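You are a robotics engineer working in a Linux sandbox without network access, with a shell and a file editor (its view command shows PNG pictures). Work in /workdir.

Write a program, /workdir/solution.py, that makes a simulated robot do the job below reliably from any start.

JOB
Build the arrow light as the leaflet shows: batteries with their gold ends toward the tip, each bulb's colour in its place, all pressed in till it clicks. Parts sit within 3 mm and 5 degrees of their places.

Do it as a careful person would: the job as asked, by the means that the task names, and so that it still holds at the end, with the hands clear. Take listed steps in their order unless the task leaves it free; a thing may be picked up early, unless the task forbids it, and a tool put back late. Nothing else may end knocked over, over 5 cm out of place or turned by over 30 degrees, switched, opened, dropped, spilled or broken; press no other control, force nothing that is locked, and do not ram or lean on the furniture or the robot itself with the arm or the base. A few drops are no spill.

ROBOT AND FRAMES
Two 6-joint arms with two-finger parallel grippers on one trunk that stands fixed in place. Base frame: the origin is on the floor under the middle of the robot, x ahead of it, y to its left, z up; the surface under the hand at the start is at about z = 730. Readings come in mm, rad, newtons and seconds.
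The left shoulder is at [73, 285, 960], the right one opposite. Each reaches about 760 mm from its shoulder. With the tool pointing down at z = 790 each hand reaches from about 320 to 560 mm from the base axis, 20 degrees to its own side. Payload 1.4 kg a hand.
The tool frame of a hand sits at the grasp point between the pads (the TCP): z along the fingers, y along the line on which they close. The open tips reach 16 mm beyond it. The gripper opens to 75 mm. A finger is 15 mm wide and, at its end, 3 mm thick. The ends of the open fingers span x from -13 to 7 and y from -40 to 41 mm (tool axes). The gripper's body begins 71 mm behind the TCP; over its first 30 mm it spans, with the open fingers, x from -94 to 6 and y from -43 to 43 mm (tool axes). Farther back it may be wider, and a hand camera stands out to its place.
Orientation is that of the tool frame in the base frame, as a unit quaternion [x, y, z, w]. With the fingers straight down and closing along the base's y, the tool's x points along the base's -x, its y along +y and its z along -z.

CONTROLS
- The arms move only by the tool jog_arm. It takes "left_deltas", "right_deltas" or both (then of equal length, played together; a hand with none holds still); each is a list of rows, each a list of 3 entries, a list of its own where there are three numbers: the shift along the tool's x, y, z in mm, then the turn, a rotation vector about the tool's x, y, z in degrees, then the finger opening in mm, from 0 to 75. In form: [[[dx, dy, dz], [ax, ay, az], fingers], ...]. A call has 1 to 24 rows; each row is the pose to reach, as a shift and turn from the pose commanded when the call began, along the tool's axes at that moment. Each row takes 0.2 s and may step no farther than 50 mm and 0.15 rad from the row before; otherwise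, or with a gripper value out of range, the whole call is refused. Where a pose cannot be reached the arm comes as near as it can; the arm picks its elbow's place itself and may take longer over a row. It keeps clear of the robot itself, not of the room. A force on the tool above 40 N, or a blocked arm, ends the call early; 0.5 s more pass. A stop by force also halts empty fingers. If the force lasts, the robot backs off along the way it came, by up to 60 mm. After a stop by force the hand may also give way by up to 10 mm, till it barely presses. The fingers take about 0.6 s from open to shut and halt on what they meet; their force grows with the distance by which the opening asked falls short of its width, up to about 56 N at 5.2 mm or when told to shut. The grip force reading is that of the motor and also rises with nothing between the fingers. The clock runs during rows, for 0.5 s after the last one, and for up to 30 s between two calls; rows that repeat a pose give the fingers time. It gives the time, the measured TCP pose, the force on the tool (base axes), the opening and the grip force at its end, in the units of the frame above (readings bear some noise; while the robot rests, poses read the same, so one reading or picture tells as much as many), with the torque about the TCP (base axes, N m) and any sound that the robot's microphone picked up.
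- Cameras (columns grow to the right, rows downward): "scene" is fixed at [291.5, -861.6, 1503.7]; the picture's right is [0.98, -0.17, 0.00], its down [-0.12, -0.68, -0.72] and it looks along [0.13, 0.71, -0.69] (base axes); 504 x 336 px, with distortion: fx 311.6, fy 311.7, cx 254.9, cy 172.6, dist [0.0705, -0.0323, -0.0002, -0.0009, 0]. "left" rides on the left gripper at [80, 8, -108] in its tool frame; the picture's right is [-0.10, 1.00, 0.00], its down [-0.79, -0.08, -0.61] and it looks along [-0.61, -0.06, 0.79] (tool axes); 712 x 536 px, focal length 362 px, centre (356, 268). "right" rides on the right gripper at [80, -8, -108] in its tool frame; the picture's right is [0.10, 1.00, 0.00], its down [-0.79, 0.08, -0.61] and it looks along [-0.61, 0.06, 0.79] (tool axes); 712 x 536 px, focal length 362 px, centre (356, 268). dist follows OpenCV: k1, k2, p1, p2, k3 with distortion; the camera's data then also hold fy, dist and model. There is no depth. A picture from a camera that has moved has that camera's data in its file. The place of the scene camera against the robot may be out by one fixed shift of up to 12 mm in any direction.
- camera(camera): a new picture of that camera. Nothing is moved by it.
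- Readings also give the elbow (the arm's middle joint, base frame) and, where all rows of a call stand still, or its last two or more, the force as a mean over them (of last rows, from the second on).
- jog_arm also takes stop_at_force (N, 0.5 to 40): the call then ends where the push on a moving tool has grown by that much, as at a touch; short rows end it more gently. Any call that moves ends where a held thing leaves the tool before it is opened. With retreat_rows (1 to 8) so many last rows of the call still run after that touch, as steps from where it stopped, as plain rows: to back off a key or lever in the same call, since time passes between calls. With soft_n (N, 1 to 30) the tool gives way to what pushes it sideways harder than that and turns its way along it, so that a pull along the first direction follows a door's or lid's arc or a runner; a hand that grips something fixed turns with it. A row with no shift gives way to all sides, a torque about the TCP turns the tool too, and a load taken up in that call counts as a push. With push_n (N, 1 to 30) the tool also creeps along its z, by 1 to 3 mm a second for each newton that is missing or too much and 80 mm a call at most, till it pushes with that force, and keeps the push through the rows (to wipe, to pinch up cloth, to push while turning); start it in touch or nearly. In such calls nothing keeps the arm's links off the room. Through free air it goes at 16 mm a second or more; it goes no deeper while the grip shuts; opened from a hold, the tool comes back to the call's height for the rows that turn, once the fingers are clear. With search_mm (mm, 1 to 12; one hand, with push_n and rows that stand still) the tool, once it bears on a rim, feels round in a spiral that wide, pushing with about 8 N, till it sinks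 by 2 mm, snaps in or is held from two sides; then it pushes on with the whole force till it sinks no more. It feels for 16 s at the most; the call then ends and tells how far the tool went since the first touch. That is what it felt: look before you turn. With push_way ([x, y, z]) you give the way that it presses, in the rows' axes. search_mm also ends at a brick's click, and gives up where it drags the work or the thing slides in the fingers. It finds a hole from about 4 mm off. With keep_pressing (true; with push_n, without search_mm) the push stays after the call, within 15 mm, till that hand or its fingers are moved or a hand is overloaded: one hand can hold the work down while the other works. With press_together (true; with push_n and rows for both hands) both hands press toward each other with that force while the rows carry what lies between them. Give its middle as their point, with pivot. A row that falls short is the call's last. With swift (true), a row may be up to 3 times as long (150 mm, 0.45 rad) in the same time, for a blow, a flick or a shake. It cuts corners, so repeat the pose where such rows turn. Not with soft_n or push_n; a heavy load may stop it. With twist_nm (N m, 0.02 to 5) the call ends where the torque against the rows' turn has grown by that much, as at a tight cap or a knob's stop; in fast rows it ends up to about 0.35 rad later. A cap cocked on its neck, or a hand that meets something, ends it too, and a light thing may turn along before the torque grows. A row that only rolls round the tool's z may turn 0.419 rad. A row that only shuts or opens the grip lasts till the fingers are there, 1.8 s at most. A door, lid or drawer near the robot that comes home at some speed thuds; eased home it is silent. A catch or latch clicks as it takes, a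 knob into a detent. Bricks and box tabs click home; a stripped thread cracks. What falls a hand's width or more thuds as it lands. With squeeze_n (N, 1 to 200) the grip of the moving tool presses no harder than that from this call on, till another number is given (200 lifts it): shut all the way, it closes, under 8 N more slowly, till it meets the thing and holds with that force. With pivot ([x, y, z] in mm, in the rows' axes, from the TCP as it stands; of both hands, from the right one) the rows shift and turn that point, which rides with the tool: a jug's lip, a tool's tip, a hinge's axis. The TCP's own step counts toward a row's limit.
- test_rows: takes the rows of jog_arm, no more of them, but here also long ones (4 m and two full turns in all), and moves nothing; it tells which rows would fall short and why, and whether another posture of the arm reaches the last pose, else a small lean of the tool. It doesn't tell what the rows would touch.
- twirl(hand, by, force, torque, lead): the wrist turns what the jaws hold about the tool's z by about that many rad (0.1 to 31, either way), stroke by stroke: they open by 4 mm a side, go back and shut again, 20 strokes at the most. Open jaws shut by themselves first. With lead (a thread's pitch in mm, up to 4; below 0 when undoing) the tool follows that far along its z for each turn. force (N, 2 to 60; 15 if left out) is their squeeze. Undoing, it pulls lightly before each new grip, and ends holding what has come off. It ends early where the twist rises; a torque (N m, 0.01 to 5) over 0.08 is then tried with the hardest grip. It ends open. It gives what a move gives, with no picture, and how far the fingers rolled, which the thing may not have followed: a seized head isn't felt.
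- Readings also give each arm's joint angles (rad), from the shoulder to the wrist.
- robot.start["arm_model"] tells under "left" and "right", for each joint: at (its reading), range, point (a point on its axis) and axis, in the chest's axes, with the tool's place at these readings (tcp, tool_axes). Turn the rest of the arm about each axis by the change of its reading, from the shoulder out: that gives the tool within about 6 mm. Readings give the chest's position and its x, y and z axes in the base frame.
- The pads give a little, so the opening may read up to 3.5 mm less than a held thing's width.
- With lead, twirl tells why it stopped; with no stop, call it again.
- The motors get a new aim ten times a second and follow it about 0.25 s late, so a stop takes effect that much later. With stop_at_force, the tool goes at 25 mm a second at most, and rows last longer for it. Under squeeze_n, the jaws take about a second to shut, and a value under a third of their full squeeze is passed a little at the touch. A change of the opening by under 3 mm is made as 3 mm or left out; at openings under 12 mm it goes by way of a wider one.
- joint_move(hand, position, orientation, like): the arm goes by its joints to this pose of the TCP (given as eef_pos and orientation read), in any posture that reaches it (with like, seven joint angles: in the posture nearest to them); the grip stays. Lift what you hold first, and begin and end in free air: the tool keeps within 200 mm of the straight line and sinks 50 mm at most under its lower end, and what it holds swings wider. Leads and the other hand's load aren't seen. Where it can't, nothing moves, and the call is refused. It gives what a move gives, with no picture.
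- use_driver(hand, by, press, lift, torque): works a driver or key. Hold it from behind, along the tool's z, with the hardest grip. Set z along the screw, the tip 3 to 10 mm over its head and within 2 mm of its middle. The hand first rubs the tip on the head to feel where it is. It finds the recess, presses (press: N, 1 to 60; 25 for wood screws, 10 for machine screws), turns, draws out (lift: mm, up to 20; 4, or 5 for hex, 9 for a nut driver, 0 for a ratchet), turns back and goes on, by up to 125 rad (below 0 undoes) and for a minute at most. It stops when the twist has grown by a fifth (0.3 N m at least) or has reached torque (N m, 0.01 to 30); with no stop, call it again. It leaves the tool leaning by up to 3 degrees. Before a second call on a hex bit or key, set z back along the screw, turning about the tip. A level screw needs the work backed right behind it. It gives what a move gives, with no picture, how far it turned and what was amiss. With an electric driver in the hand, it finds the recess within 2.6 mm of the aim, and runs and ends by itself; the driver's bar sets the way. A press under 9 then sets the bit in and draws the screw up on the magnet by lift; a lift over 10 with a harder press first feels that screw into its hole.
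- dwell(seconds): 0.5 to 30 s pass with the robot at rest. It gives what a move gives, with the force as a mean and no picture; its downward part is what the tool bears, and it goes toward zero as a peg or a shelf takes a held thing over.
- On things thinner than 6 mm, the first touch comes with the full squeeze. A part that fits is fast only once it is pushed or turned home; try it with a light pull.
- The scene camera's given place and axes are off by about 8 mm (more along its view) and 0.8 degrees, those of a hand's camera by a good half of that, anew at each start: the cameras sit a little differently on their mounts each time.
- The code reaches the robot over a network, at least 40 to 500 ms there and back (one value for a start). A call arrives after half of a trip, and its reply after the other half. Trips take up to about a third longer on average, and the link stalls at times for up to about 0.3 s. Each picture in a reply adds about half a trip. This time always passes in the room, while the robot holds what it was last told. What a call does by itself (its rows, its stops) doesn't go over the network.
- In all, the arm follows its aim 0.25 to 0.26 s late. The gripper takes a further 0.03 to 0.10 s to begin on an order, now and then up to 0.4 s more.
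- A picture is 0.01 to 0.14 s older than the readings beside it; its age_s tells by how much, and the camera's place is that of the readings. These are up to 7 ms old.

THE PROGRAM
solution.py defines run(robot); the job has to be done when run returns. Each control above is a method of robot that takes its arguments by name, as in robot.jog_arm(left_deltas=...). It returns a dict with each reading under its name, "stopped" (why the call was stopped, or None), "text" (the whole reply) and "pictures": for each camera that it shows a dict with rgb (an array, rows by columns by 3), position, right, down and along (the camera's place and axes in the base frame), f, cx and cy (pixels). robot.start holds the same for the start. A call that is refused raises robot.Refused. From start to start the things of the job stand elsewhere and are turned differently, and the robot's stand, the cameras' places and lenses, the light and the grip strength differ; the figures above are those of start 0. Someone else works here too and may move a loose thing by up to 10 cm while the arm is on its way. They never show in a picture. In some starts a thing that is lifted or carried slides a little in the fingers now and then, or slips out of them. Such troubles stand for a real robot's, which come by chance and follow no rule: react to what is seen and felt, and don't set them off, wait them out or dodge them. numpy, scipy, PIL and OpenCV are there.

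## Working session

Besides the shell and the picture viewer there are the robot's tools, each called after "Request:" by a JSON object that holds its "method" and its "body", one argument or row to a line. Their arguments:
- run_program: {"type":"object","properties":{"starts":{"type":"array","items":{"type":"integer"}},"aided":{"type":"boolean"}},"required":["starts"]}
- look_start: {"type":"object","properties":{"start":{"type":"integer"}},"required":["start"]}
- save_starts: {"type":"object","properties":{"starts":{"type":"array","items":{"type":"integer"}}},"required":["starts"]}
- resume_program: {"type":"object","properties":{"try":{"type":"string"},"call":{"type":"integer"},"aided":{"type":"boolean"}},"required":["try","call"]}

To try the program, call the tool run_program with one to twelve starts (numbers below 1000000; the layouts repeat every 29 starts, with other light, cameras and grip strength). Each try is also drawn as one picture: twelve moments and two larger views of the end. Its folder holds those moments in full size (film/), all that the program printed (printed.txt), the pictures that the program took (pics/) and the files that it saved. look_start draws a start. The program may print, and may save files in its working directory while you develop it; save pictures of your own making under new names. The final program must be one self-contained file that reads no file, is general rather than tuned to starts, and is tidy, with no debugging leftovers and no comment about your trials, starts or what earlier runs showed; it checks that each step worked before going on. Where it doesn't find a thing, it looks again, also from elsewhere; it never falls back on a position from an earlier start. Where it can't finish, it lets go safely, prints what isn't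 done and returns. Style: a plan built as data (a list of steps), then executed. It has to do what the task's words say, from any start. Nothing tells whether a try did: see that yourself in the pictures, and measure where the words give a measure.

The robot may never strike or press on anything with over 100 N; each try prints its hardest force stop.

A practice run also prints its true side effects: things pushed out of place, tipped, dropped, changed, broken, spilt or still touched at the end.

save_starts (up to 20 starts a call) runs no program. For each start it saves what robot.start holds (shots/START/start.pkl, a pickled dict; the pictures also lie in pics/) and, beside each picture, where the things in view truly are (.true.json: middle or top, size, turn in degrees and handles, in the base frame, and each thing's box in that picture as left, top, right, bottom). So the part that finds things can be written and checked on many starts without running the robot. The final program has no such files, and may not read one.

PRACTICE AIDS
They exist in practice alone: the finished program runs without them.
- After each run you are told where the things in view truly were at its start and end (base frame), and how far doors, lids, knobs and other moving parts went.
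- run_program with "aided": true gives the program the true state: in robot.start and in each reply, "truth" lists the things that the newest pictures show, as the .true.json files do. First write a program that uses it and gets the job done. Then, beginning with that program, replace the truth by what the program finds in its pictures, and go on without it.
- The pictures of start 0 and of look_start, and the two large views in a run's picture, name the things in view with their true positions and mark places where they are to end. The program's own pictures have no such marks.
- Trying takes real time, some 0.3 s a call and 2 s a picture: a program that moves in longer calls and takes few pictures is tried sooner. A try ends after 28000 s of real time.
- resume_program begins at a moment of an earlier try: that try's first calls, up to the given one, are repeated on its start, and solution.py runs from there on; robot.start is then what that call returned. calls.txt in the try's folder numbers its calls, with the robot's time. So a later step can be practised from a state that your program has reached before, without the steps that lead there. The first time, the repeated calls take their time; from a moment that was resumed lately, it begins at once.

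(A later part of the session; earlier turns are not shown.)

Request:
{"method": "run_program", "body": {
  "starts": [0,1,3,6,7,10,13,17,19,20,21,23],
  "aided": true
}}

```text
start 0: the program ran to its end; ended at 0 s after 0 calls; force stops 0; side effects: none; picture: runs/032_start0/film.png
truly, at the start (base frame, mm): arrow light case middle [418.0, -65.0, 754.0], turned -168.0 degrees; teal arrow face middle [526.0, 248.0, 760.0], turned -87.0 degrees; white party plaque middle [588.0, -533.0, 746.0], turned 26.0 degrees; black switch knob middle [432.0, 371.0, 749.0], turned -87.0 degrees; blue and gold battery middle [611.0, -339.0, 746.0], turned -54.0 degrees; blue and gold battery middle [383.0, -378.0, 742.0], turned -156.0 degrees; red push-in bulb middle [502.0, -550.0, 743.0], turned -61.0 degrees; yellow push-in bulb middle [435.0, -253.0, 752.0], turned -40.0 degrees; blue push-in bulb middle [371.0, -494.0, 741.0], turned 141.0 degrees; red push-in bulb middle [344.0, -481.0, 741.0], turned 77.0 degrees; yellow push-in bulb middle [379.0, -301.0, 741.0], turned -150.0 degrees; blue push-in bulb middle [604.0, -397.0, 750.0], turned -24.0 degrees; red push-in bulb middle [580.0, -155.0, 741.0], turned 61.0 degrees; yellow push-in bulb middle [503.0, -250.0, 750.0], turned 63.0 degrees; blue push-in bulb middle [513.0, -441.0, 750.0], turned 43.0 degrees; arrow face board middle [526.0, 250.0, 740.0], turned -87.0 degrees
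truly, at the end (base frame, mm): arrow light case middle [418.0, -65.0, 754.0], turned -168.0 degrees; teal arrow face middle [526.0, 248.0, 760.0], turned -87.0 degrees; white party plaque middle [588.0, -533.0, 746.0], turned 26.0 degrees; black switch knob middle [432.0, 371.0, 749.0], turned -87.0 degrees; blue and gold battery middle [611.0, -339.0, 746.0], turned -54.0 degrees; blue and gold battery middle [383.0, -378.0, 742.0], turned -156.0 degrees; red push-in bulb middle [502.0, -550.0, 743.0], turned -61.0 degrees; yellow push-in bulb middle [435.0, -253.0, 752.0], turned -40.0 degrees; blue push-in bulb middle [371.0, -494.0, 741.0], turned 141.0 degrees; red push-in bulb middle [344.0, -481.0, 741.0], turned 77.0 degrees; yellow push-in bulb middle [379.0, -301.0, 741.0], turned -150.0 degrees; blue push-in bulb middle [604.0, -397.0, 750.0], turned -24.0 degrees; red push-in bulb middle [580.0, -155.0, 741.0], turned 61.0 degrees; yellow push-in bulb middle [503.0, -250.0, 750.0], turned 63.0 degrees; blue push-in bulb middle [513.0, -441.0, 750.0], turned 43.0 degrees; arrow face board middle [526.0, 250.0, 740.0], turned -87.0 degrees
Traceback (most recent call last):
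  File "solution.py", line 2480, in run
    ok = job.do(step); R.save()
  File "solution.py", line 2347, in do
    self.attempt(step, patience < 10)
    ~~~~~~~~~~~~^^^^^^^^^^^^^^^^^^^^^
  File "solution.py", line 2463, in attempt
    R.fails = getattr(R, 'fails', 0) * again + again
              ~~~~~~~~~~~~~~~~~~~~~~~^~~~~~~
TypeError: unsupported operand type(s) for *: 'function' and 'bool'

start 1: the program ran to its end; ended at 0 s after 0 calls; force stops 0; side effects: none; picture: runs/032_start1/film.png
truly, at the start (base frame, mm): arrow light case middle [501.0, -14.0, 754.0], turned -90.0 degrees; teal arrow face middle [517.0, 299.0, 760.0], turned -94.0 degrees; white party plaque middle [464.0, -501.0, 746.0], turned -86.0 degrees; black switch knob middle [438.0, 431.0, 749.0], turned -94.0 degrees; blue and gold battery middle [473.0, -218.0, 746.0], turned -56.0 degrees; blue and gold battery middle [538.0, -392.0, 746.0], turned -161.0 degrees; red push-in bulb middle [620.0, -474.0, 750.0], turned -77.0 degrees; yellow push-in bulb middle [343.0, -487.0, 741.0], turned -25.0 degrees; blue push-in bulb middle [637.0, -412.0, 741.0], turned -49.0 degrees; red push-in bulb middle [480.0, -334.0, 762.0], turned -88.0 degrees; yellow push-in bulb middle [393.0, -426.0, 743.0], turned -148.0 degrees; blue push-in bulb middle [597.0, -322.0, 750.0], turned 112.0 degrees; red push-in bulb middle [478.0, -279.0, 762.0], turned -88.0 degrees; yellow push-in bulb middle [526.0, -443.0, 750.0], turned -85.0 degrees; blue push-in bulb middle [596.0, -254.0, 750.0], turned -99.0 degrees; bulb board middle [509.0, -360.0, 741.0], turned -88.0 degrees
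truly, at the end (base frame, mm): arrow light case middle [501.0, -14.0, 754.0], turned -90.0 degrees; teal arrow face middle [517.0, 299.0, 760.0], turned -94.0 degrees; white party plaque middle [464.0, -501.0, 746.0], turned -86.0 degrees; black switch knob middle [438.0, 431.0, 749.0], turned -94.0 degrees; blue and gold battery middle [473.0, -218.0, 746.0], turned -56.0 degrees; blue and gold battery middle [538.0, -392.0, 746.0], turned -161.0 degrees; red push-in bulb middle [620.0, -474.0, 750.0], turned -77.0 degrees; yellow push-in bulb middle [343.0, -487.0, 741.0], turned -25.0 degrees; blue push-in bulb middle [637.0, -412.0, 741.0], turned -49.0 degrees; red push-in bulb middle [480.0, -334.0, 762.0], turned -88.0 degrees; yellow push-in bulb middle [393.0, -426.0, 743.0], turned -148.0 degrees; blue push-in bulb middle [597.0, -322.0, 750.0], turned 112.0 degrees; red push-in bulb middle [478.0, -279.0, 762.0], turned -88.0 degrees; yellow push-in bulb middle [526.0, -443.0, 750.0], turned -85.0 degrees; blue push-in bulb middle [596.0, -254.0, 750.0], turned -99.0 degrees; bulb board middle [509.0, -360.0, 741.0], turned -88.0 degrees
Traceback (most recent call last):
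  File "solution.py", line 2480, in run
    ok = job.do(step); R.save()
  File "solution.py", line 2347, in do
    self.attempt(step, patience < 10)
    ~~~~~~~~~~~~^^^^^^^^^^^^^^^^^^^^^
  File "solution.py", line 2463, in attempt
    R.fails = getattr(R, 'fails', 0) * again + again
              ~~~~~~~~~~~~~~~~~~~~~~~^~~~~~~
TypeError: unsupported operand type(s) for *: 'function' and 'bool'

start 3: the program ran to its end; ended at 0 s after 0 calls; force stops 0; side effects: none; picture: runs/032_start3/film.png
truly, at the start (base frame, mm): arrow light case middle [509.0, 31.0, 754.0], turned -22.0 degrees; teal arrow face middle [538.0, 354.0, 760.0], turned -95.0 degrees; white party plaque middle [661.0, -368.0, 746.0], turned -179.0 degrees; black switch knob middle [462.0, 489.0, 749.0], turned -95.0 degrees; blue and gold battery middle [527.0, -165.0, 746.0], turned -3.0 degrees; blue and gold battery middle [629.0, -217.0, 746.0], turned 42.0 degrees; red push-in bulb middle [662.0, -420.0, 750.0], turned -81.0 degrees; yellow push-in bulb middle [387.0, -276.0, 741.0], turned 34.0 degrees; blue push-in bulb middle [532.0, -378.0, 762.0], turned -90.0 degrees; red push-in bulb middle [632.0, -310.0, 750.0], turned 116.0 degrees; yellow push-in bulb middle [653.0, -163.0, 750.0], turned -165.0 degrees; blue push-in bulb middle [428.0, -431.0, 741.0], turned -149.0 degrees; red push-in bulb middle [425.0, -165.0, 741.0], turned 114.0 degrees; yellow push-in bulb middle [550.0, -523.0, 741.0], turned 153.0 degrees; blue push-in bulb middle [412.0, -359.0, 741.0], turned 173.0 degrees; arrow face board middle [538.0, 356.0, 740.0], turned -95.0 degrees
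truly, at the end (base frame, mm): arrow light case middle [509.0, 31.0, 754.0], turned -22.0 degrees; teal arrow face middle [538.0, 354.0, 760.0], turned -95.0 degrees; white party plaque middle [661.0, -368.0, 746.0], turned -179.0 degrees; black switch knob middle [462.0, 489.0, 749.0], turned -95.0 degrees; blue and gold battery middle [527.0, -165.0, 746.0], turned -3.0 degrees; blue and gold battery middle [629.0, -217.0, 746.0], turned 42.0 degrees; red push-in bulb middle [662.0, -420.0, 750.0], turned -81.0 degrees; yellow push-in bulb middle [387.0, -276.0, 741.0], turned 34.0 degrees; blue push-in bulb middle [532.0, -378.0, 762.0], turned -90.0 degrees; red push-in bulb middle [632.0, -310.0, 750.0], turned 116.0 degrees; yellow push-in bulb middle [653.0, -163.0, 750.0], turned -165.0 degrees; blue push-in bulb middle [428.0, -431.0, 741.0], turned -149.0 degrees; red push-in bulb middle [425.0, -165.0, 741.0], turned 114.0 degrees; yellow push-in bulb middle [550.0, -523.0, 741.0], turned 153.0 degrees; blue push-in bulb middle [412.0, -359.0, 741.0], turned 173.0 degrees; arrow face board middle [538.0, 356.0, 740.0], turned -95.0 degrees
Traceback (most recent call last):
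  File "solution.py", line 2480, in run
    ok = job.do(step); R.save()
  File "solution.py", line 2347, in do
    self.attempt(step, patience < 10)
    ~~~~~~~~~~~~^^^^^^^^^^^^^^^^^^^^^
  File "solution.py", line 2463, in attempt
    R.fails = getattr(R, 'fails', 0) * again + again
              ~~~~~~~~~~~~~~~~~~~~~~~^~~~~~~
TypeError: unsupported operand type(s) for *: 'function' and 'bool'

start 6: the program ran to its end; ended at 0 s after 0 calls; force stops 0; side effects: none; picture: runs/032_start6/film.png
truly, at the start (base frame, mm): arrow light case middle [462.0, -81.0, 754.0], turned -10.0 degrees; teal arrow face middle [486.0, 252.0, 760.0], turned -99.0 degrees; white party plaque middle [540.0, -480.0, 746.0], turned -90.0 degrees; black switch knob middle [420.0, 392.0, 749.0], turned -99.0 degrees; blue and gold battery middle [617.0, -356.0, 746.0], turned -170.0 degrees; blue and gold battery middle [560.0, -271.0, 746.0], turned 135.0 degrees; red push-in bulb middle [608.0, -289.0, 750.0], turned -168.0 degrees; yellow push-in bulb middle [471.0, -539.0, 750.0], turned -139.0 degrees; blue push-in bulb middle [415.0, -581.0, 741.0], turned -74.0 degrees; red push-in bulb middle [420.0, -212.0, 743.0], turned 35.0 degrees; yellow push-in bulb middle [599.0, -417.0, 750.0], turned -2.0 degrees; blue push-in bulb middle [334.0, -384.0, 741.0], turned 21.0 degrees; red push-in bulb middle [710.0, -457.0, 741.0], turned 72.0 degrees; yellow push-in bulb middle [359.0, -454.0, 741.0], turned 178.0 degrees; blue push-in bulb middle [581.0, -483.0, 750.0], turned 110.0 degrees; arrow face board middle [487.0, 255.0, 740.0], turned -99.0 degrees
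truly, at the end (base frame, mm): arrow light case middle [462.0, -81.0, 754.0], turned -10.0 degrees; teal arrow face middle [486.0, 252.0, 760.0], turned -99.0 degrees; white party plaque middle [540.0, -480.0, 746.0], turned -90.0 degrees; black switch knob middle [420.0, 392.0, 749.0], turned -99.0 degrees; blue and gold battery middle [617.0, -356.0, 746.0], turned -170.0 degrees; blue and gold battery middle [560.0, -271.0, 746.0], turned 135.0 degrees; red push-in bulb middle [608.0, -289.0, 750.0], turned -168.0 degrees; yellow push-in bulb middle [471.0, -539.0, 750.0], turned -139.0 degrees; blue push-in bulb middle [415.0, -581.0, 741.0], turned -74.0 degrees; red push-in bulb middle [420.0, -212.0, 743.0], turned 35.0 degrees; yellow push-in bulb middle [599.0, -417.0, 750.0], turned -2.0 degrees; blue push-in bulb middle [334.0, -384.0, 741.0], turned 21.0 degrees; red push-in bulb middle [710.0, -457.0, 741.0], turned 72.0 degrees; yellow push-in bulb middle [359.0, -454.0, 741.0], turned 178.0 degrees; blue push-in bulb middle [581.0, -483.0, 750.0], turned 110.0 degrees; arrow face board middle [487.0, 255.0, 740.0], turned -99.0 degrees
Traceback (most recent call last):
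  File "solution.py", line 2480, in run
    ok = job.do(step); R.save()
  File "solution.py", line 2347, in do
    self.attempt(step, patience < 10)
    ~~~~~~~~~~~~^^^^^^^^^^^^^^^^^^^^^
  File "solution.py", line 2463, in attempt
    R.fails = getattr(R, 'fails', 0) * again + again
              ~~~~~~~~~~~~~~~~~~~~~~~^~~~~~~
TypeError: unsupported operand type(s) for *: 'function' and 'bool'

start 7: the program ran to its end; ended at 0 s after 0 calls; force stops 0; side effects: none; picture: runs/032_start7/film.png
truly, at the start (base frame, mm): arrow light case middle [500.0, 180.0, 754.0], turned -90.0 degrees; teal arrow face middle [490.0, 493.0, 760.0], turned -86.0 degrees; white party plaque middle [543.0, -231.0, 746.0], turned -89.0 degrees; black switch knob middle [393.0, 614.0, 749.0], turned -86.0 degrees; blue and gold battery middle [665.0, -86.0, 737.0], turned 43.0 degrees; blue and gold battery middle [571.0, 20.0, 737.0], turned 177.0 degrees; red push-in bulb middle [424.0, -334.0, 741.0], turned -81.0 degrees; yellow push-in bulb middle [472.0, 35.0, 741.0], turned 71.0 degrees; blue push-in bulb middle [485.0, -229.0, 762.0], turned -89.0 degrees; red push-in bulb middle [484.0, -119.0, 762.0], turned -89.0 degrees; yellow push-in bulb middle [593.0, -113.0, 750.0], turned -155.0 degrees; blue push-in bulb middle [399.0, -111.0, 750.0], turned 118.0 degrees; red push-in bulb middle [591.0, -209.0, 750.0], turned -61.0 degrees; yellow push-in bulb middle [387.0, -40.0, 743.0], turned -129.0 degrees; blue push-in bulb middle [585.0, -271.0, 750.0], turned 151.0 degrees; bulb board middle [512.0, -146.0, 741.0], turned -89.0 degrees
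truly, at the end (base frame, mm): arrow light case middle [500.0, 180.0, 754.0], turned -90.0 degrees; teal arrow face middle [490.0, 493.0, 760.0], turned -86.0 degrees; white party plaque middle [543.0, -231.0, 746.0], turned -89.0 degrees; black switch knob middle [393.0, 614.0, 749.0], turned -86.0 degrees; blue and gold battery middle [665.0, -86.0, 737.0], turned 43.0 degrees; blue and gold battery middle [571.0, 20.0, 737.0], turned 177.0 degrees; red push-in bulb middle [424.0, -334.0, 741.0], turned -81.0 degrees; yellow push-in bulb middle [472.0, 35.0, 741.0], turned 71.0 degrees; blue push-in bulb middle [485.0, -229.0, 762.0], turned -89.0 degrees; red push-in bulb middle [484.0, -119.0, 762.0], turned -89.0 degrees; yellow push-in bulb middle [593.0, -113.0, 750.0], turned -155.0 degrees; blue push-in bulb middle [399.0, -111.0, 750.0], turned 118.0 degrees; red push-in bulb middle [591.0, -209.0, 750.0], turned -61.0 degrees; yellow push-in bulb middle [387.0, -40.0, 743.0], turned -129.0 degrees; blue push-in bulb middle [585.0, -271.0, 750.0], turned 151.0 degrees; bulb board middle [512.0, -146.0, 741.0], turned -89.0 degrees
Traceback (most recent call last):
  File "solution.py", line 2480, in run
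    ok = job.do(step); R.save()
  File "solution.py", line 2347, in do
    self.attempt(step, patience < 10)
    ~~~~~~~~~~~~^^^^^^^^^^^^^^^^^^^^^
  File "solution.py", line 2463, in attempt
    R.fails = getattr(R, 'fails', 0) * again + again
              ~~~~~~~~~~~~~~~~~~~~~~~^~~~~~~
TypeError: unsupported operand type(s) for *: 'function' and 'bool'

start 10: the program ran to its end; ended at 0 s after 0 calls; force stops 0; side effects: none; picture: runs/032_start10/film.png
truly, at the start (base frame, mm): arrow light case middle [556.0, -63.0, 754.0], turned -91.0 degrees; teal arrow face middle [533.0, 246.0, 760.0], turned -90.0 degrees; white party plaque middle [652.0, -395.0, 746.0], turned -109.0 degrees; black switch knob middle [523.0, 419.0, 740.0], turned 88.0 degrees; blue and gold battery middle [563.0, -404.0, 746.0], turned -179.0 degrees; blue and gold battery middle [433.0, -493.0, 737.0], turned 72.0 degrees; red push-in bulb middle [565.0, -472.0, 750.0], turned -127.0 degrees; yellow push-in bulb middle [553.0, -526.0, 750.0], turned 176.0 degrees; blue push-in bulb middle [639.0, -501.0, 750.0], turned -110.0 degrees; red push-in bulb middle [532.0, -368.0, 762.0], turned -90.0 degrees; yellow push-in bulb middle [419.0, -248.0, 741.0], turned 179.0 degrees; blue push-in bulb middle [480.0, -340.0, 762.0], turned -90.0 degrees; red push-in bulb middle [515.0, -272.0, 750.0], turned 19.0 degrees; yellow push-in bulb middle [633.0, -577.0, 741.0], turned -62.0 degrees; blue push-in bulb middle [648.0, -250.0, 750.0], turned -10.0 degrees; bulb board middle [560.0, -395.0, 741.0], turned -90.0 degrees
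truly, at the end (base frame, mm): arrow light case middle [556.0, -63.0, 754.0], turned -91.0 degrees; teal arrow face middle [533.0, 246.0, 760.0], turned -90.0 degrees; white party plaque middle [652.0, -395.0, 746.0], turned -109.0 degrees; black switch knob middle [523.0, 419.0, 740.0], turned 88.0 degrees; blue and gold battery middle [563.0, -404.0, 746.0], turned -179.0 degrees; blue and gold battery middle [433.0, -493.0, 737.0], turned 72.0 degrees; red push-in bulb middle [565.0, -472.0, 750.0], turned -127.0 degrees; yellow push-in bulb middle [553.0, -526.0, 750.0], turned 176.0 degrees; blue push-in bulb middle [639.0, -501.0, 750.0], turned -110.0 degrees; red push-in bulb middle [532.0, -368.0, 762.0], turned -90.0 degrees; yellow push-in bulb middle [419.0, -248.0, 741.0], turned 179.0 degrees; blue push-in bulb middle [480.0, -340.0, 762.0], turned -90.0 degrees; red push-in bulb middle [515.0, -272.0, 750.0], turned 19.0 degrees; yellow push-in bulb middle [633.0, -577.0, 741.0], turned -62.0 degrees; blue push-in bulb middle [648.0, -250.0, 750.0], turned -10.0 degrees; bulb board middle [560.0, -395.0, 741.0], turned -90.0 degrees
Traceback (most recent call last):
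  File "solution.py", line 2480, in run
    ok = job.do(step); R.save()
  File "solution.py", line 2347, in do
    self.attempt(step, patience < 10)
    ~~~~~~~~~~~~^^^^^^^^^^^^^^^^^^^^^
  File "solution.py", line 2463, in attempt
    R.fails = getattr(R, 'fails', 0) * again + again
              ~~~~~~~~~~~~~~~~~~~~~~~^~~~~~~
TypeError: unsupported operand type(s) for *: 'function' and 'bool'

start 13: the program ran to its end; ended at 0 s after 0 calls; force stops 0; side effects: none; picture: runs/032_start13/film.png
truly, at the start (base frame, mm): arrow light case middle [433.0, -44.0, 754.0], turned 15.0 degrees; teal arrow face middle [518.0, 259.0, 760.0], turned -88.0 degrees; white party plaque middle [518.0, -551.0, 745.0], turned 87.0 degrees; blue and gold battery middle [603.0, -290.0, 746.0], turned 119.0 degrees; blue and gold battery middle [385.0, -555.0, 737.0], turned -14.0 degrees; red push-in bulb middle [430.0, -505.0, 762.0], turned -90.0 degrees; yellow push-in bulb middle [430.0, -285.0, 762.0], turned -90.0 degrees; blue push-in bulb middle [593.0, -471.0, 750.0], turned -10.0 degrees; red push-in bulb middle [695.0, -357.0, 741.0], turned -164.0 degrees; yellow push-in bulb middle [582.0, -365.0, 750.0], turned -32.0 degrees; blue push-in bulb middle [367.0, -368.0, 741.0], turned 154.0 degrees; red push-in bulb middle [482.0, -313.0, 762.0], turned -90.0 degrees; yellow push-in bulb middle [442.0, -576.0, 741.0], turned -61.0 degrees; blue push-in bulb middle [430.0, -450.0, 762.0], turned -90.0 degrees; bulb board middle [510.0, -395.0, 741.0], turned -90.0 degrees; arrow face board middle [518.0, 262.0, 740.0], turned -88.0 degrees
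truly, at the end (base frame, mm): arrow light case middle [433.0, -44.0, 754.0], turned 15.0 degrees; teal arrow face middle [518.0, 259.0, 760.0], turned -88.0 degrees; white party plaque middle [518.0, -551.0, 745.0], turned 87.0 degrees; blue and gold battery middle [603.0, -290.0, 746.0], turned 119.0 degrees; blue and gold battery middle [385.0, -555.0, 737.0], turned -14.0 degrees; red push-in bulb middle [430.0, -505.0, 762.0], turned -90.0 degrees; yellow push-in bulb middle [430.0, -285.0, 762.0], turned -90.0 degrees; blue push-in bulb middle [593.0, -471.0, 750.0], turned -10.0 degrees; red push-in bulb middle [695.0, -357.0, 741.0], turned -164.0 degrees; yellow push-in bulb middle [582.0, -365.0, 750.0], turned -32.0 degrees; blue push-in bulb middle [367.0, -368.0, 741.0], turned 154.0 degrees; red push-in bulb middle [482.0, -313.0, 762.0], turned -90.0 degrees; yellow push-in bulb middle [442.0, -576.0, 741.0], turned -61.0 degrees; blue push-in bulb middle [430.0, -450.0, 762.0], turned -90.0 degrees; bulb board middle [510.0, -395.0, 741.0], turned -90.0 degrees; arrow face board middle [518.0, 262.0, 740.0], turned -88.0 degrees
Traceback (most recent call last):
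  File "solution.py", line 2480, in run
    ok = job.do(step); R.save()
  File "solution.py", line 2347, in do
    self.attempt(step, patience < 10)
    ~~~~~~~~~~~~^^^^^^^^^^^^^^^^^^^^^
  File "solution.py", line 2463, in attempt
    R.fails = getattr(R, 'fails', 0) * again + again
              ~~~~~~~~~~~~~~~~~~~~~~~^~~~~~~
TypeError: unsupported operand type(s) for *: 'function' and 'bool'

start 17: the program ran to its end; ended at 0 s after 0 calls; force stops 0; side effects: none; picture: runs/032_start17/film.png
truly, at the start (base frame, mm): arrow light case middle [415.0, 78.0, 754.0], turned -5.0 degrees; teal arrow face middle [482.0, 382.0, 760.0], turned -99.0 degrees; white party plaque middle [396.0, -403.0, 744.0], turned -92.0 degrees; black switch knob middle [415.0, 521.0, 749.0], turned -99.0 degrees; blue and gold battery middle [515.0, -150.0, 746.0], turned -92.0 degrees; blue and gold battery middle [389.0, -140.0, 743.0], turned -163.0 degrees; red push-in bulb middle [447.0, -403.0, 743.0], turned -133.0 degrees; yellow push-in bulb middle [565.0, -462.0, 741.0], turned 53.0 degrees; blue push-in bulb middle [598.0, -151.0, 750.0], turned -143.0 degrees; red push-in bulb middle [481.0, -220.0, 762.0], turned -91.0 degrees; yellow push-in bulb middle [597.0, -237.0, 752.0], turned -157.0 degrees; blue push-in bulb middle [632.0, -365.0, 745.0], turned 1.0 degrees; red push-in bulb middle [558.0, -284.0, 751.0], turned 149.0 degrees; yellow push-in bulb middle [324.0, -195.0, 741.0], turned -22.0 degrees; blue push-in bulb middle [371.0, -288.0, 741.0], turned -153.0 degrees; arrow face board middle [483.0, 384.0, 740.0], turned -99.0 degrees
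truly, at the end (base frame, mm): arrow light case middle [415.0, 78.0, 754.0], turned -5.0 degrees; teal arrow face middle [482.0, 382.0, 760.0], turned -99.0 degrees; white party plaque middle [396.0, -403.0, 744.0], turned -92.0 degrees; black switch knob middle [415.0, 521.0, 749.0], turned -99.0 degrees; blue and gold battery middle [515.0, -150.0, 746.0], turned -92.0 degrees; blue and gold battery middle [389.0, -140.0, 743.0], turned -163.0 degrees; red push-in bulb middle [447.0, -403.0, 743.0], turned -133.0 degrees; yellow push-in bulb middle [565.0, -462.0, 741.0], turned 53.0 degrees; blue push-in bulb middle [598.0, -151.0, 750.0], turned -143.0 degrees; red push-in bulb middle [481.0, -220.0, 762.0], turned -91.0 degrees; yellow push-in bulb middle [597.0, -237.0, 752.0], turned -157.0 degrees; blue push-in bulb middle [632.0, -365.0, 745.0], turned 1.0 degrees; red push-in bulb middle [558.0, -284.0, 751.0], turned 149.0 degrees; yellow push-in bulb middle [324.0, -195.0, 741.0], turned -22.0 degrees; blue push-in bulb middle [371.0, -288.0, 741.0], turned -153.0 degrees; arrow face board middle [483.0, 384.0, 740.0], turned -99.0 degrees
Traceback (most recent call last):
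  File "solution.py", line 2480, in run
    ok = job.do(step); R.save()
  File "solution.py", line 2347, in do
    self.attempt(step, patience < 10)
    ~~~~~~~~~~~~^^^^^^^^^^^^^^^^^^^^^
  File "solution.py", line 2463, in attempt
    R.fails = getattr(R, 'fails', 0) * again + again
              ~~~~~~~~~~~~~~~~~~~~~~~^~~~~~~
TypeError: unsupported operand type(s) for *: 'function' and 'bool'

start 19: the program ran to its end; ended at 0 s after 0 calls; force stops 0; side effects: none; picture: runs/032_start19/film.png
truly, at the start (base frame, mm): arrow light case middle [458.0, -17.0, 754.0], turned -176.0 degrees; teal arrow face middle [478.0, 302.0, 760.0], turned -89.0 degrees; white party plaque middle [594.0, -500.0, 744.0], turned -147.0 degrees; black switch knob middle [389.0, 429.0, 749.0], turned -89.0 degrees; blue and gold battery middle [540.0, -245.0, 750.0], turned -90.0 degrees; blue and gold battery middle [367.0, -260.0, 737.0], turned -94.0 degrees; red push-in bulb middle [605.0, -263.0, 750.0], turned -151.0 degrees; yellow push-in bulb middle [380.0, -405.0, 741.0], turned -177.0 degrees; blue push-in bulb middle [619.0, -364.0, 750.0], turned -6.0 degrees; yellow push-in bulb middle [513.0, -416.0, 750.0], turned 99.0 degrees; blue push-in bulb middle [368.0, -165.0, 741.0], turned -28.0 degrees; red push-in bulb middle [482.0, -263.0, 762.0], turned -90.0 degrees; yellow push-in bulb middle [510.0, -476.0, 750.0], turned -101.0 degrees; blue push-in bulb middle [508.0, -554.0, 741.0], turned -135.0 degrees; arrow face board middle [478.0, 305.0, 740.0], turned -89.0 degrees; bulb board middle [510.0, -345.0, 741.0], turned -90.0 degrees
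truly, at the end (base frame, mm): arrow light case middle [458.0, -17.0, 754.0], turned -176.0 degrees; teal arrow face middle [478.0, 302.0, 760.0], turned -89.0 degrees; white party plaque middle [594.0, -500.0, 744.0], turned -147.0 degrees; black switch knob middle [389.0, 429.0, 749.0], turned -89.0 degrees; blue and gold battery middle [540.0, -245.0, 750.0], turned -90.0 degrees; blue and gold battery middle [367.0, -260.0, 737.0], turned -94.0 degrees; red push-in bulb middle [605.0, -263.0, 750.0], turned -151.0 degrees; yellow push-in bulb middle [380.0, -405.0, 741.0], turned -177.0 degrees; blue push-in bulb middle [619.0, -364.0, 750.0], turned -6.0 degrees; yellow push-in bulb middle [513.0, -416.0, 750.0], turned 99.0 degrees; blue push-in bulb middle [368.0, -165.0, 741.0], turned -28.0 degrees; red push-in bulb middle [482.0, -263.0, 762.0], turned -90.0 degrees; yellow push-in bulb middle [510.0, -476.0, 750.0], turned -101.0 degrees; blue push-in bulb middle [508.0, -554.0, 741.0], turned -135.0 degrees; arrow face board middle [478.0, 305.0, 740.0], turned -89.0 degrees; bulb board middle [510.0, -345.0, 741.0], turned -90.0 degrees
Traceback (most recent call last):
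  File "solution.py", line 2480, in run
    ok = job.do(step); R.save()
  File "solution.py", line 2347, in do
    self.attempt(step, patience < 10)
    ~~~~~~~~~~~~^^^^^^^^^^^^^^^^^^^^^
  File "solution.py", line 2463, in attempt
    R.fails = getattr(R, 'fails', 0) * again + again
              ~~~~~~~~~~~~~~~~~~~~~~~^~~~~~~
TypeError: unsupported operand type(s) for *: 'function' and 'bool'

start 20: the program ran to its end; ended at 0 s after 0 calls; force stops 0; side effects: none; picture: runs/032_start20/film.png
truly, at the start (base frame, mm): arrow light case middle [451.0, 9.0, 754.0], turned -178.0 degrees; teal arrow face middle [507.0, 360.0, 760.0], turned -88.0 degrees; white party plaque middle [600.0, -269.0, 746.0], turned -110.0 degrees; black switch knob middle [414.0, 484.0, 749.0], turned -88.0 degrees; blue and gold battery middle [609.0, -153.0, 746.0], turned -69.0 degrees; blue and gold battery middle [378.0, -335.0, 737.0], turned 86.0 degrees; red push-in bulb middle [430.0, -405.0, 762.0], turned -90.0 degrees; yellow push-in bulb middle [452.0, -101.0, 741.0], turned 47.0 degrees; blue push-in bulb middle [555.0, -375.0, 750.0], turned -10.0 degrees; red push-in bulb middle [499.0, -166.0, 750.0], turned -132.0 degrees; yellow push-in bulb middle [686.0, -441.0, 741.0], turned 148.0 degrees; blue push-in bulb middle [519.0, -437.0, 750.0], turned -117.0 degrees; red push-in bulb middle [574.0, -131.0, 743.0], turned 42.0 degrees; yellow push-in bulb middle [572.0, -449.0, 743.0], turned -132.0 degrees; blue push-in bulb middle [430.0, -350.0, 762.0], turned -90.0 degrees; bulb board middle [510.0, -295.0, 741.0], turned -90.0 degrees
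truly, at the end (base frame, mm): arrow light case middle [451.0, 9.0, 754.0], turned -178.0 degrees; teal arrow face middle [507.0, 360.0, 760.0], turned -88.0 degrees; white party plaque middle [600.0, -269.0, 746.0], turned -110.0 degrees; black switch knob middle [414.0, 484.0, 749.0], turned -88.0 degrees; blue and gold battery middle [609.0, -153.0, 746.0], turned -69.0 degrees; blue and gold battery middle [378.0, -335.0, 737.0], turned 86.0 degrees; red push-in bulb middle [430.0, -405.0, 762.0], turned -90.0 degrees; yellow push-in bulb middle [452.0, -101.0, 741.0], turned 47.0 degrees; blue push-in bulb middle [555.0, -375.0, 750.0], turned -10.0 degrees; red push-in bulb middle [499.0, -166.0, 750.0], turned -132.0 degrees; yellow push-in bulb middle [686.0, -441.0, 741.0], turned 148.0 degrees; blue push-in bulb middle [519.0, -437.0, 750.0], turned -117.0 degrees; red push-in bulb middle [574.0, -131.0, 743.0], turned 42.0 degrees; yellow push-in bulb middle [572.0, -449.0, 743.0], turned -132.0 degrees; blue push-in bulb middle [430.0, -350.0, 762.0], turned -90.0 degrees; bulb board middle [510.0, -295.0, 741.0], turned -90.0 degrees
Traceback (most recent call last):
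  File "solution.py", line 2480, in run
    ok = job.do(step); R.save()
  File "solution.py", line 2347, in do
    self.attempt(step, patience < 10)
    ~~~~~~~~~~~~^^^^^^^^^^^^^^^^^^^^^
  File "solution.py", line 2463, in attempt
    R.fails = getattr(R, 'fails', 0) * again + again
              ~~~~~~~~~~~~~~~~~~~~~~~^~~~~~~
TypeError: unsupported operand type(s) for *: 'function' and 'bool'

start 21: the program ran to its end; ended at 0 s after 0 calls; force stops 0; side effects: none; picture: runs/032_start21/film.png
truly, at the start (base frame, mm): arrow light case middle [482.0, 10.0, 754.0], turned -173.0 degrees; teal arrow face middle [571.0, 313.0, 760.0], turned -86.0 degrees; white party plaque middle [590.0, -430.0, 746.0], turned -90.0 degrees; black switch knob middle [476.0, 434.0, 749.0], turned -86.0 degrees; blue and gold battery middle [642.0, -388.0, 746.0], turned 97.0 degrees; blue and gold battery middle [590.0, -340.0, 750.0], turned 97.0 degrees; red push-in bulb middle [556.0, -504.0, 743.0], turned -53.0 degrees; yellow push-in bulb middle [540.0, -204.0, 750.0], turned -29.0 degrees; blue push-in bulb middle [732.0, -430.0, 741.0], turned -139.0 degrees; red push-in bulb middle [429.0, -365.0, 741.0], turned -149.0 degrees; yellow push-in bulb middle [647.0, -296.0, 750.0], turned -14.0 degrees; blue push-in bulb middle [480.0, -290.0, 762.0], turned -90.0 degrees; red push-in bulb middle [440.0, -509.0, 741.0], turned -94.0 degrees; yellow push-in bulb middle [651.0, -129.0, 743.0], turned -164.0 degrees; blue push-in bulb middle [480.0, -400.0, 762.0], turned -90.0 degrees
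truly, at the end (base frame, mm): arrow light case middle [482.0, 10.0, 754.0], turned -173.0 degrees; teal arrow face middle [571.0, 313.0, 760.0], turned -86.0 degrees; white party plaque middle [590.0, -430.0, 746.0], turned -90.0 degrees; black switch knob middle [476.0, 434.0, 749.0], turned -86.0 degrees; blue and gold battery middle [642.0, -388.0, 746.0], turned 97.0 degrees; blue and gold battery middle [590.0, -340.0, 750.0], turned 97.0 degrees; red push-in bulb middle [556.0, -504.0, 743.0], turned -53.0 degrees; yellow push-in bulb middle [540.0, -204.0, 750.0], turned -29.0 degrees; blue push-in bulb middle [732.0, -430.0, 741.0], turned -139.0 degrees; red push-in bulb middle [429.0, -365.0, 741.0], turned -149.0 degrees; yellow push-in bulb middle [647.0, -296.0, 750.0], turned -14.0 degrees; blue push-in bulb middle [480.0, -290.0, 762.0], turned -90.0 degrees; red push-in bulb middle [440.0, -509.0, 741.0], turned -94.0 degrees; yellow push-in bulb middle [651.0, -129.0, 743.0], turned -164.0 degrees; blue push-in bulb middle [480.0, -400.0, 762.0], turned -90.0 degrees
Traceback (most recent call last):
  File "solution.py", line 2480, in run
    ok = job.do(step); R.save()
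  File "solution.py", line 2347, in do
    self.attempt(step, patience < 10)
    ~~~~~~~~~~~~^^^^^^^^^^^^^^^^^^^^^
  File "solution.py", line 2463, in attempt
    R.fails = getattr(R, 'fails', 0) * again + again
              ~~~~~~~~~~~~~~~~~~~~~~~^~~~~~~
TypeError: unsupported operand type(s) for *: 'function' and 'bool'

start 23: the program ran to its end; ended at 0 s after 0 calls; force stops 0; side effects: none; picture: runs/032_start23/film.png
truly, at the start (base frame, mm): arrow light case middle [462.0, 93.0, 754.0], turned -159.0 degrees; teal arrow face middle [501.0, 430.0, 760.0], turned -79.0 degrees; white party plaque middle [540.0, -330.0, 746.0], turned -90.0 degrees; black switch knob middle [390.0, 538.0, 749.0], turned -79.0 degrees; blue and gold battery middle [506.0, -174.0, 746.0], turned -145.0 degrees; blue and gold battery middle [612.0, -379.0, 746.0], turned -179.0 degrees; red push-in bulb middle [430.0, -355.0, 762.0], turned -90.0 degrees; yellow push-in bulb middle [472.0, -117.0, 750.0], turned 43.0 degrees; blue push-in bulb middle [377.0, -200.0, 741.0], turned 131.0 degrees; red push-in bulb middle [333.0, -151.0, 741.0], turned 39.0 degrees; yellow push-in bulb middle [600.0, -249.0, 750.0], turned 95.0 degrees; blue push-in bulb middle [438.0, -438.0, 741.0], turned -44.0 degrees; red push-in bulb middle [580.0, -159.0, 750.0], turned 102.0 degrees; yellow push-in bulb middle [622.0, -58.0, 741.0], turned 21.0 degrees; blue push-in bulb middle [584.0, -321.0, 750.0], turned -180.0 degrees; arrow face board middle [501.0, 432.0, 740.0], turned -79.0 degrees
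truly, at the end (base frame, mm): arrow light case middle [462.0, 93.0, 754.0], turned -159.0 degrees; teal arrow face middle [501.0, 430.0, 760.0], turned -79.0 degrees; white party plaque middle [540.0, -330.0, 746.0], turned -90.0 degrees; black switch knob middle [390.0, 538.0, 749.0], turned -79.0 degrees; blue and gold battery middle [506.0, -174.0, 746.0], turned -145.0 degrees; blue and gold battery middle [612.0, -379.0, 746.0], turned -179.0 degrees; red push-in bulb middle [430.0, -355.0, 762.0], turned -90.0 degrees; yellow push-in bulb middle [472.0, -117.0, 750.0], turned 43.0 degrees; blue push-in bulb middle [377.0, -200.0, 741.0], turned 131.0 degrees; red push-in bulb middle [333.0, -151.0, 741.0], turned 39.0 degrees; yellow push-in bulb middle [600.0, -249.0, 750.0], turned 95.0 degrees; blue push-in bulb middle [438.0, -438.0, 741.0], turned -44.0 degrees; red push-in bulb middle [580.0, -159.0, 750.0], turned 102.0 degrees; yellow push-in bulb middle [622.0, -58.0, 741.0], turned 21.0 degrees; blue push-in bulb middle [584.0, -321.0, 750.0], turned -180.0 degrees; arrow face board middle [501.0, 432.0, 740.0], turned -79.0 degrees
Traceback (most recent call last):
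  File "solution.py", line 2480, in run
    ok = job.do(step); R.save()
  File "solution.py", line 2347, in do
    self.attempt(step, patience < 10)
    ~~~~~~~~~~~~^^^^^^^^^^^^^^^^^^^^^
  File "solution.py", line 2463, in attempt
    R.fails = getattr(R, 'fails', 0) * again + again
              ~~~~~~~~~~~~~~~~~~~~~~~^~~~~~~
TypeError: unsupported operand type(s) for *: 'function' and 'bool'
```

```bash
cd /workdir && cat src/dev.py && cat cfg.py && wc -l src/*.py
```

```text
import pickle, io, os, time, traceback
np.set_printoptions(precision=1, suppress=True, linewidth=200)
cv2.setNumThreads(1)
G_ = globals()
class Log:
    """Development wrapper that records every call."""
    def __init__(s, robot):
        s.r = robot; s.start = robot.start; s.Refused = robot.Refused; s.log = []; s.n = 0; s.truth = robot.start.get('truth'); s.clock = 0; s.views = []; s.f = open('trace.txt', 'w')
    def say(s, *a):
        print(f'{s.n:4d} {s.clock:5.0f}', *a, file=s.f, flush=True)
    def __getattr__(s, n):
        if n.startswith('__'): raise AttributeError(n)
        def f(**k):
            s.n += 1
            try: r = getattr(s.r, n)(**k)
            except s.Refused as e:
                s.say('   # REFUSED', n, str(e)[:150]); raise
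            s.log.append((s.n, n, k, {a: b for a, b in r.items() if a != 'pictures'})); s.last = r; s.clock = r.get('clock', s.clock)
            if n == 'camera': s.truth = r.get('truth')
            for line in r['text'].split('\n'):
                if (':' not in line[:45] and 'allow a turn' not in line and line != 'taken') or any(w in line for w in ('sound', 'click', 'heard', 'thud')): s.say('   #', line[:200])
            if r.get('stopped'): s.say('   # STOP', r['stopped'][:200])
            return r
        return f
    def save(s):
        pickle.dump((s.log, s.views), open('log.pkl', 'wb'))
def named():
    d = {k: v for k, v in G_.items() if isinstance(v, type) and v.__module__ == Job.__module__}
    d.update(UP=UP, CLOSED=CLOSED); d.update({f'P{i}': s for i, s in enumerate(PLAN)}); d.update({f'H{k}{i}': h for k in HOLDS for i, h in enumerate(HOLDS[k] + SPARE_HOLDS.get(k, []))})
    d.update({'L' + k: v[0] for k, v in LARGE.items()})
    return d
def dump(job, robot, path):
    ids = {id(v): k for k, v in named().items()}; ids[id(robot)] = 'robot'
    class P(pickle.Pickler):
        def persistent_id(s, o): return ids.get(id(o))
    for a in job.arms.values(): a.reply = None
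    P(open(path, 'wb')).dump((robot.n, job))
def restore(path, robot):
    d = named(); d['robot'] = robot
    class U(pickle.Unpickler):
        def persistent_load(s, k): return d[k]
    n, job = U(open(path, 'rb')).load()
    if robot is not None: robot.n = n
    job.working_poses = working_poses()
    return job
def f3(C): return f'({C[0,3]:.1f},{C[1,3]:.1f},{heading(C[:2,0]):.1f})'
def fp(p): return f'{p.kind} {p.place} ax{p.T[:3, 2 if p.kind in ROUND else 0].round(2).tolist()} flat={p.flat} s{p.score:.0f}'
def ft(T): return f'{T[:3,3]} lean{np.degrees(np.arcsin(-T[2,0])):.0f} roll{np.degrees(np.arcsin(T[2,1])):.0f} yaw{heading(-T[:2,0]):.0f}'
def fg(h): return f'{h.G[:3,3]} z{h.G[:3,2].round(2).tolist()} x{h.G[:3,0].round(2).tolist()}'
KEY = {'battery': 'battery', 'plaque': 'plaque', 'knob': 'knob', 'face': 'teal', 'case': 'light case', 'red': 'red push', 'yellow': 'yellow push', 'blue': 'blue push'}
def terr(R, kind, T):
    X = apply(T, [0, 0, {'face': 9, 'case': 24}.get(kind, -9 * (kind in GLOBES))])
    c = [t for t in R.truth or [] if KEY[kind] in t['name']]
    if not c: return ''
    t = min(c, key=lambda t: np.linalg.norm(X - t['centre']))
    return f'err{X - t["centre"]}' + (f' dyaw{(heading(T[:2,0]) - t["yaw"] + 180) % 360 - 180:.1f}' if kind not in ROUND and 'yaw' in t else '')
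def instrument(R):
    def wrap(cls, name, after=None, before=None):
        old = getattr(cls, name)
        def new(s, *a, **k):
            if before: R.say(name, before(s, *a, **k))
            r = old(s, *a, **k)
            if after: R.say(name, after(s, r, *a, **k))
            return r
        setattr(cls, name, new)
    def looked(s, v):
        R.views.append(dict(n=R.n, hand=v.hand, q=v.q, camera=v.camera, tool=v.tool, white=s.sight.white[v.hand], width=s.arm.width, mount=s.cal.mount(v.hand), found=set(v.found), truth=R.truth,
                            things={k: s.cal.thing(k) for k in s.cal.height}, held=s.held and (s.held.part.kind, s.held.G), closed=s.sight.closed))
        return f'{v.hand[0]} {sorted(v.found)} ' + (f3(s.case) + ' ' + terr(R, 'case', s.case) if 'case' in v.found else '')
    wrap(Job, 'look', looked)
    wrap(Job, 'survey', lambda s, r: f'{ {k: f3(s.cal.thing(k)) for k in s.cal.height} }\n' + '\n'.join('        ' + fp(p) for p in s.loose))
    wrap(Job, 'inspect', lambda s, r, p: f'{fp(r)} {terr(R, r.kind, r.T)}' if r else f'NONE at {fp(p)}')
    wrap(Job, 'close_on', lambda s, r, p, g: f'width {s.arm.width:.1f} G {fg(s.held)}', lambda s, p, g: f'{s.arm.hand} {fp(p)} {terr(R, p.kind, p.T)} tool {ft(g.tool)} cost {g.cost:.1f} hold {g.hold.point} {g.hold.width}')
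    wrap(Job, 'feel', lambda s, r, v: f'w{s.arm.width:.1f} {fg(s.held)} {terr(R, s.held.part.kind, v.tool @ s.held.G)}')
    wrap(Job, 'move_case', None, lambda s, g: f'{f3(s.case)} -> {f3(g)}')
    wrap(Job, 'set_aside', lambda s, r, *a: fp(s.loose[-1]), lambda s, *a: '')
    wrap(Job, 'lower', lambda s, r, st, t, se: f'h{r:.1f} off{(s.arm.pose - t)[:2, 3]} F{s.arm.force} search {se}', lambda s, st, t, se: ft(t))
    wrap(Job, 'miss', lambda s, r, st: f'{r[0]} turn {r[1]}')
    wrap(Job, 'neighbour_in_the_way', None, lambda s, p: fp(p))
    wrap(Job, 'disown', None, lambda s, st: st.name)
    wrap(Job, 'height_over', lambda s, r, t: f'{r:.1f} F{s.arm.force}')
    wrap(Job, 'shows', lambda s, r, v, st: f'{r} {terr(R, st.kind, s.case @ st.seat)}')
    wrap(Job, 'press_home', lambda s, r, st, h: f'clicked {st in s.clicked}', lambda s, st, h: f'hard {len(h)}')
    wrap(Job, 'recover', None, lambda s: f'held {bool(s.held)} width {s.arm.width:.1f}')
    wrap(Job, 'drop_it', None, lambda s: '')
    wrap(Job, 'find_case', None, lambda s: '')
    wrap(Arm, 'reach', lambda s, r, T, st: f'{(s.pose - T)[:3, 3]} F{s.force[2]:.1f}')
    wrap(Arm, 'push', None, lambda s, *a, **k: f'{a} {k}')
    old = Job.attempt
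    def attempt(s, step, again):
        R.fails = getattr(R, 'fails', 0) * again + again
        if R.fails > 5 or R.clock > 2300: raise Lost('development limit')
        try: return old(s, step, again)
        except Failed as e:
            R.say('FAILED', e, [f'{f.name}:{f.lineno}' for f in traceback.extract_tb(e.__traceback__)][1:]); raise
    Job.attempt = attempt
def run(robot):
    R = Log(robot); instrument(R); cfg = {}
    if os.path.exists('/workdir/cfg.py'): exec(open('/workdir/cfg.py').read(), cfg)
    first, last = 0, cfg.get('last', 99)
    if cfg.get('resume') and robot.start['clock'] > 1:
        job = restore(cfg['resume'], R); first = int(cfg['resume'].split('/c')[-1].split('.')[0])
        for a in job.arms.values(): a.sure = False; a.take(robot.start)
    else: job = Job(R)
    try:
        for i, step in list(enumerate(PLAN))[first:last + 1]:
            dump(job, R, f'c{i}.pkl'); R.say(f'======== {i} {step.name} cpu {time.process_time():.0f}')
            ok = job.do(step); R.save()
            if not ok: print('GAVE UP', step.name); break
        else: dump(job, R, f'c{i + 1}.pkl')
        job.finish(); print('clicked', len(job.clicked), 'clock', R.clock, 'cpu', round(time.process_time()))
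    except Exception:
        R.say(traceback.format_exc()); print(traceback.format_exc()[-600:])
    finally: R.save()
last=99
   245 src/arm.py
   135 src/cal.py
   114 src/dev.py
   745 src/job.py
   139 src/kin.py
   252 src/parts.py
   231 src/plan.py
   178 src/see.py
   120 src/shapes.py
   309 src/vis.py
  2468 total
```

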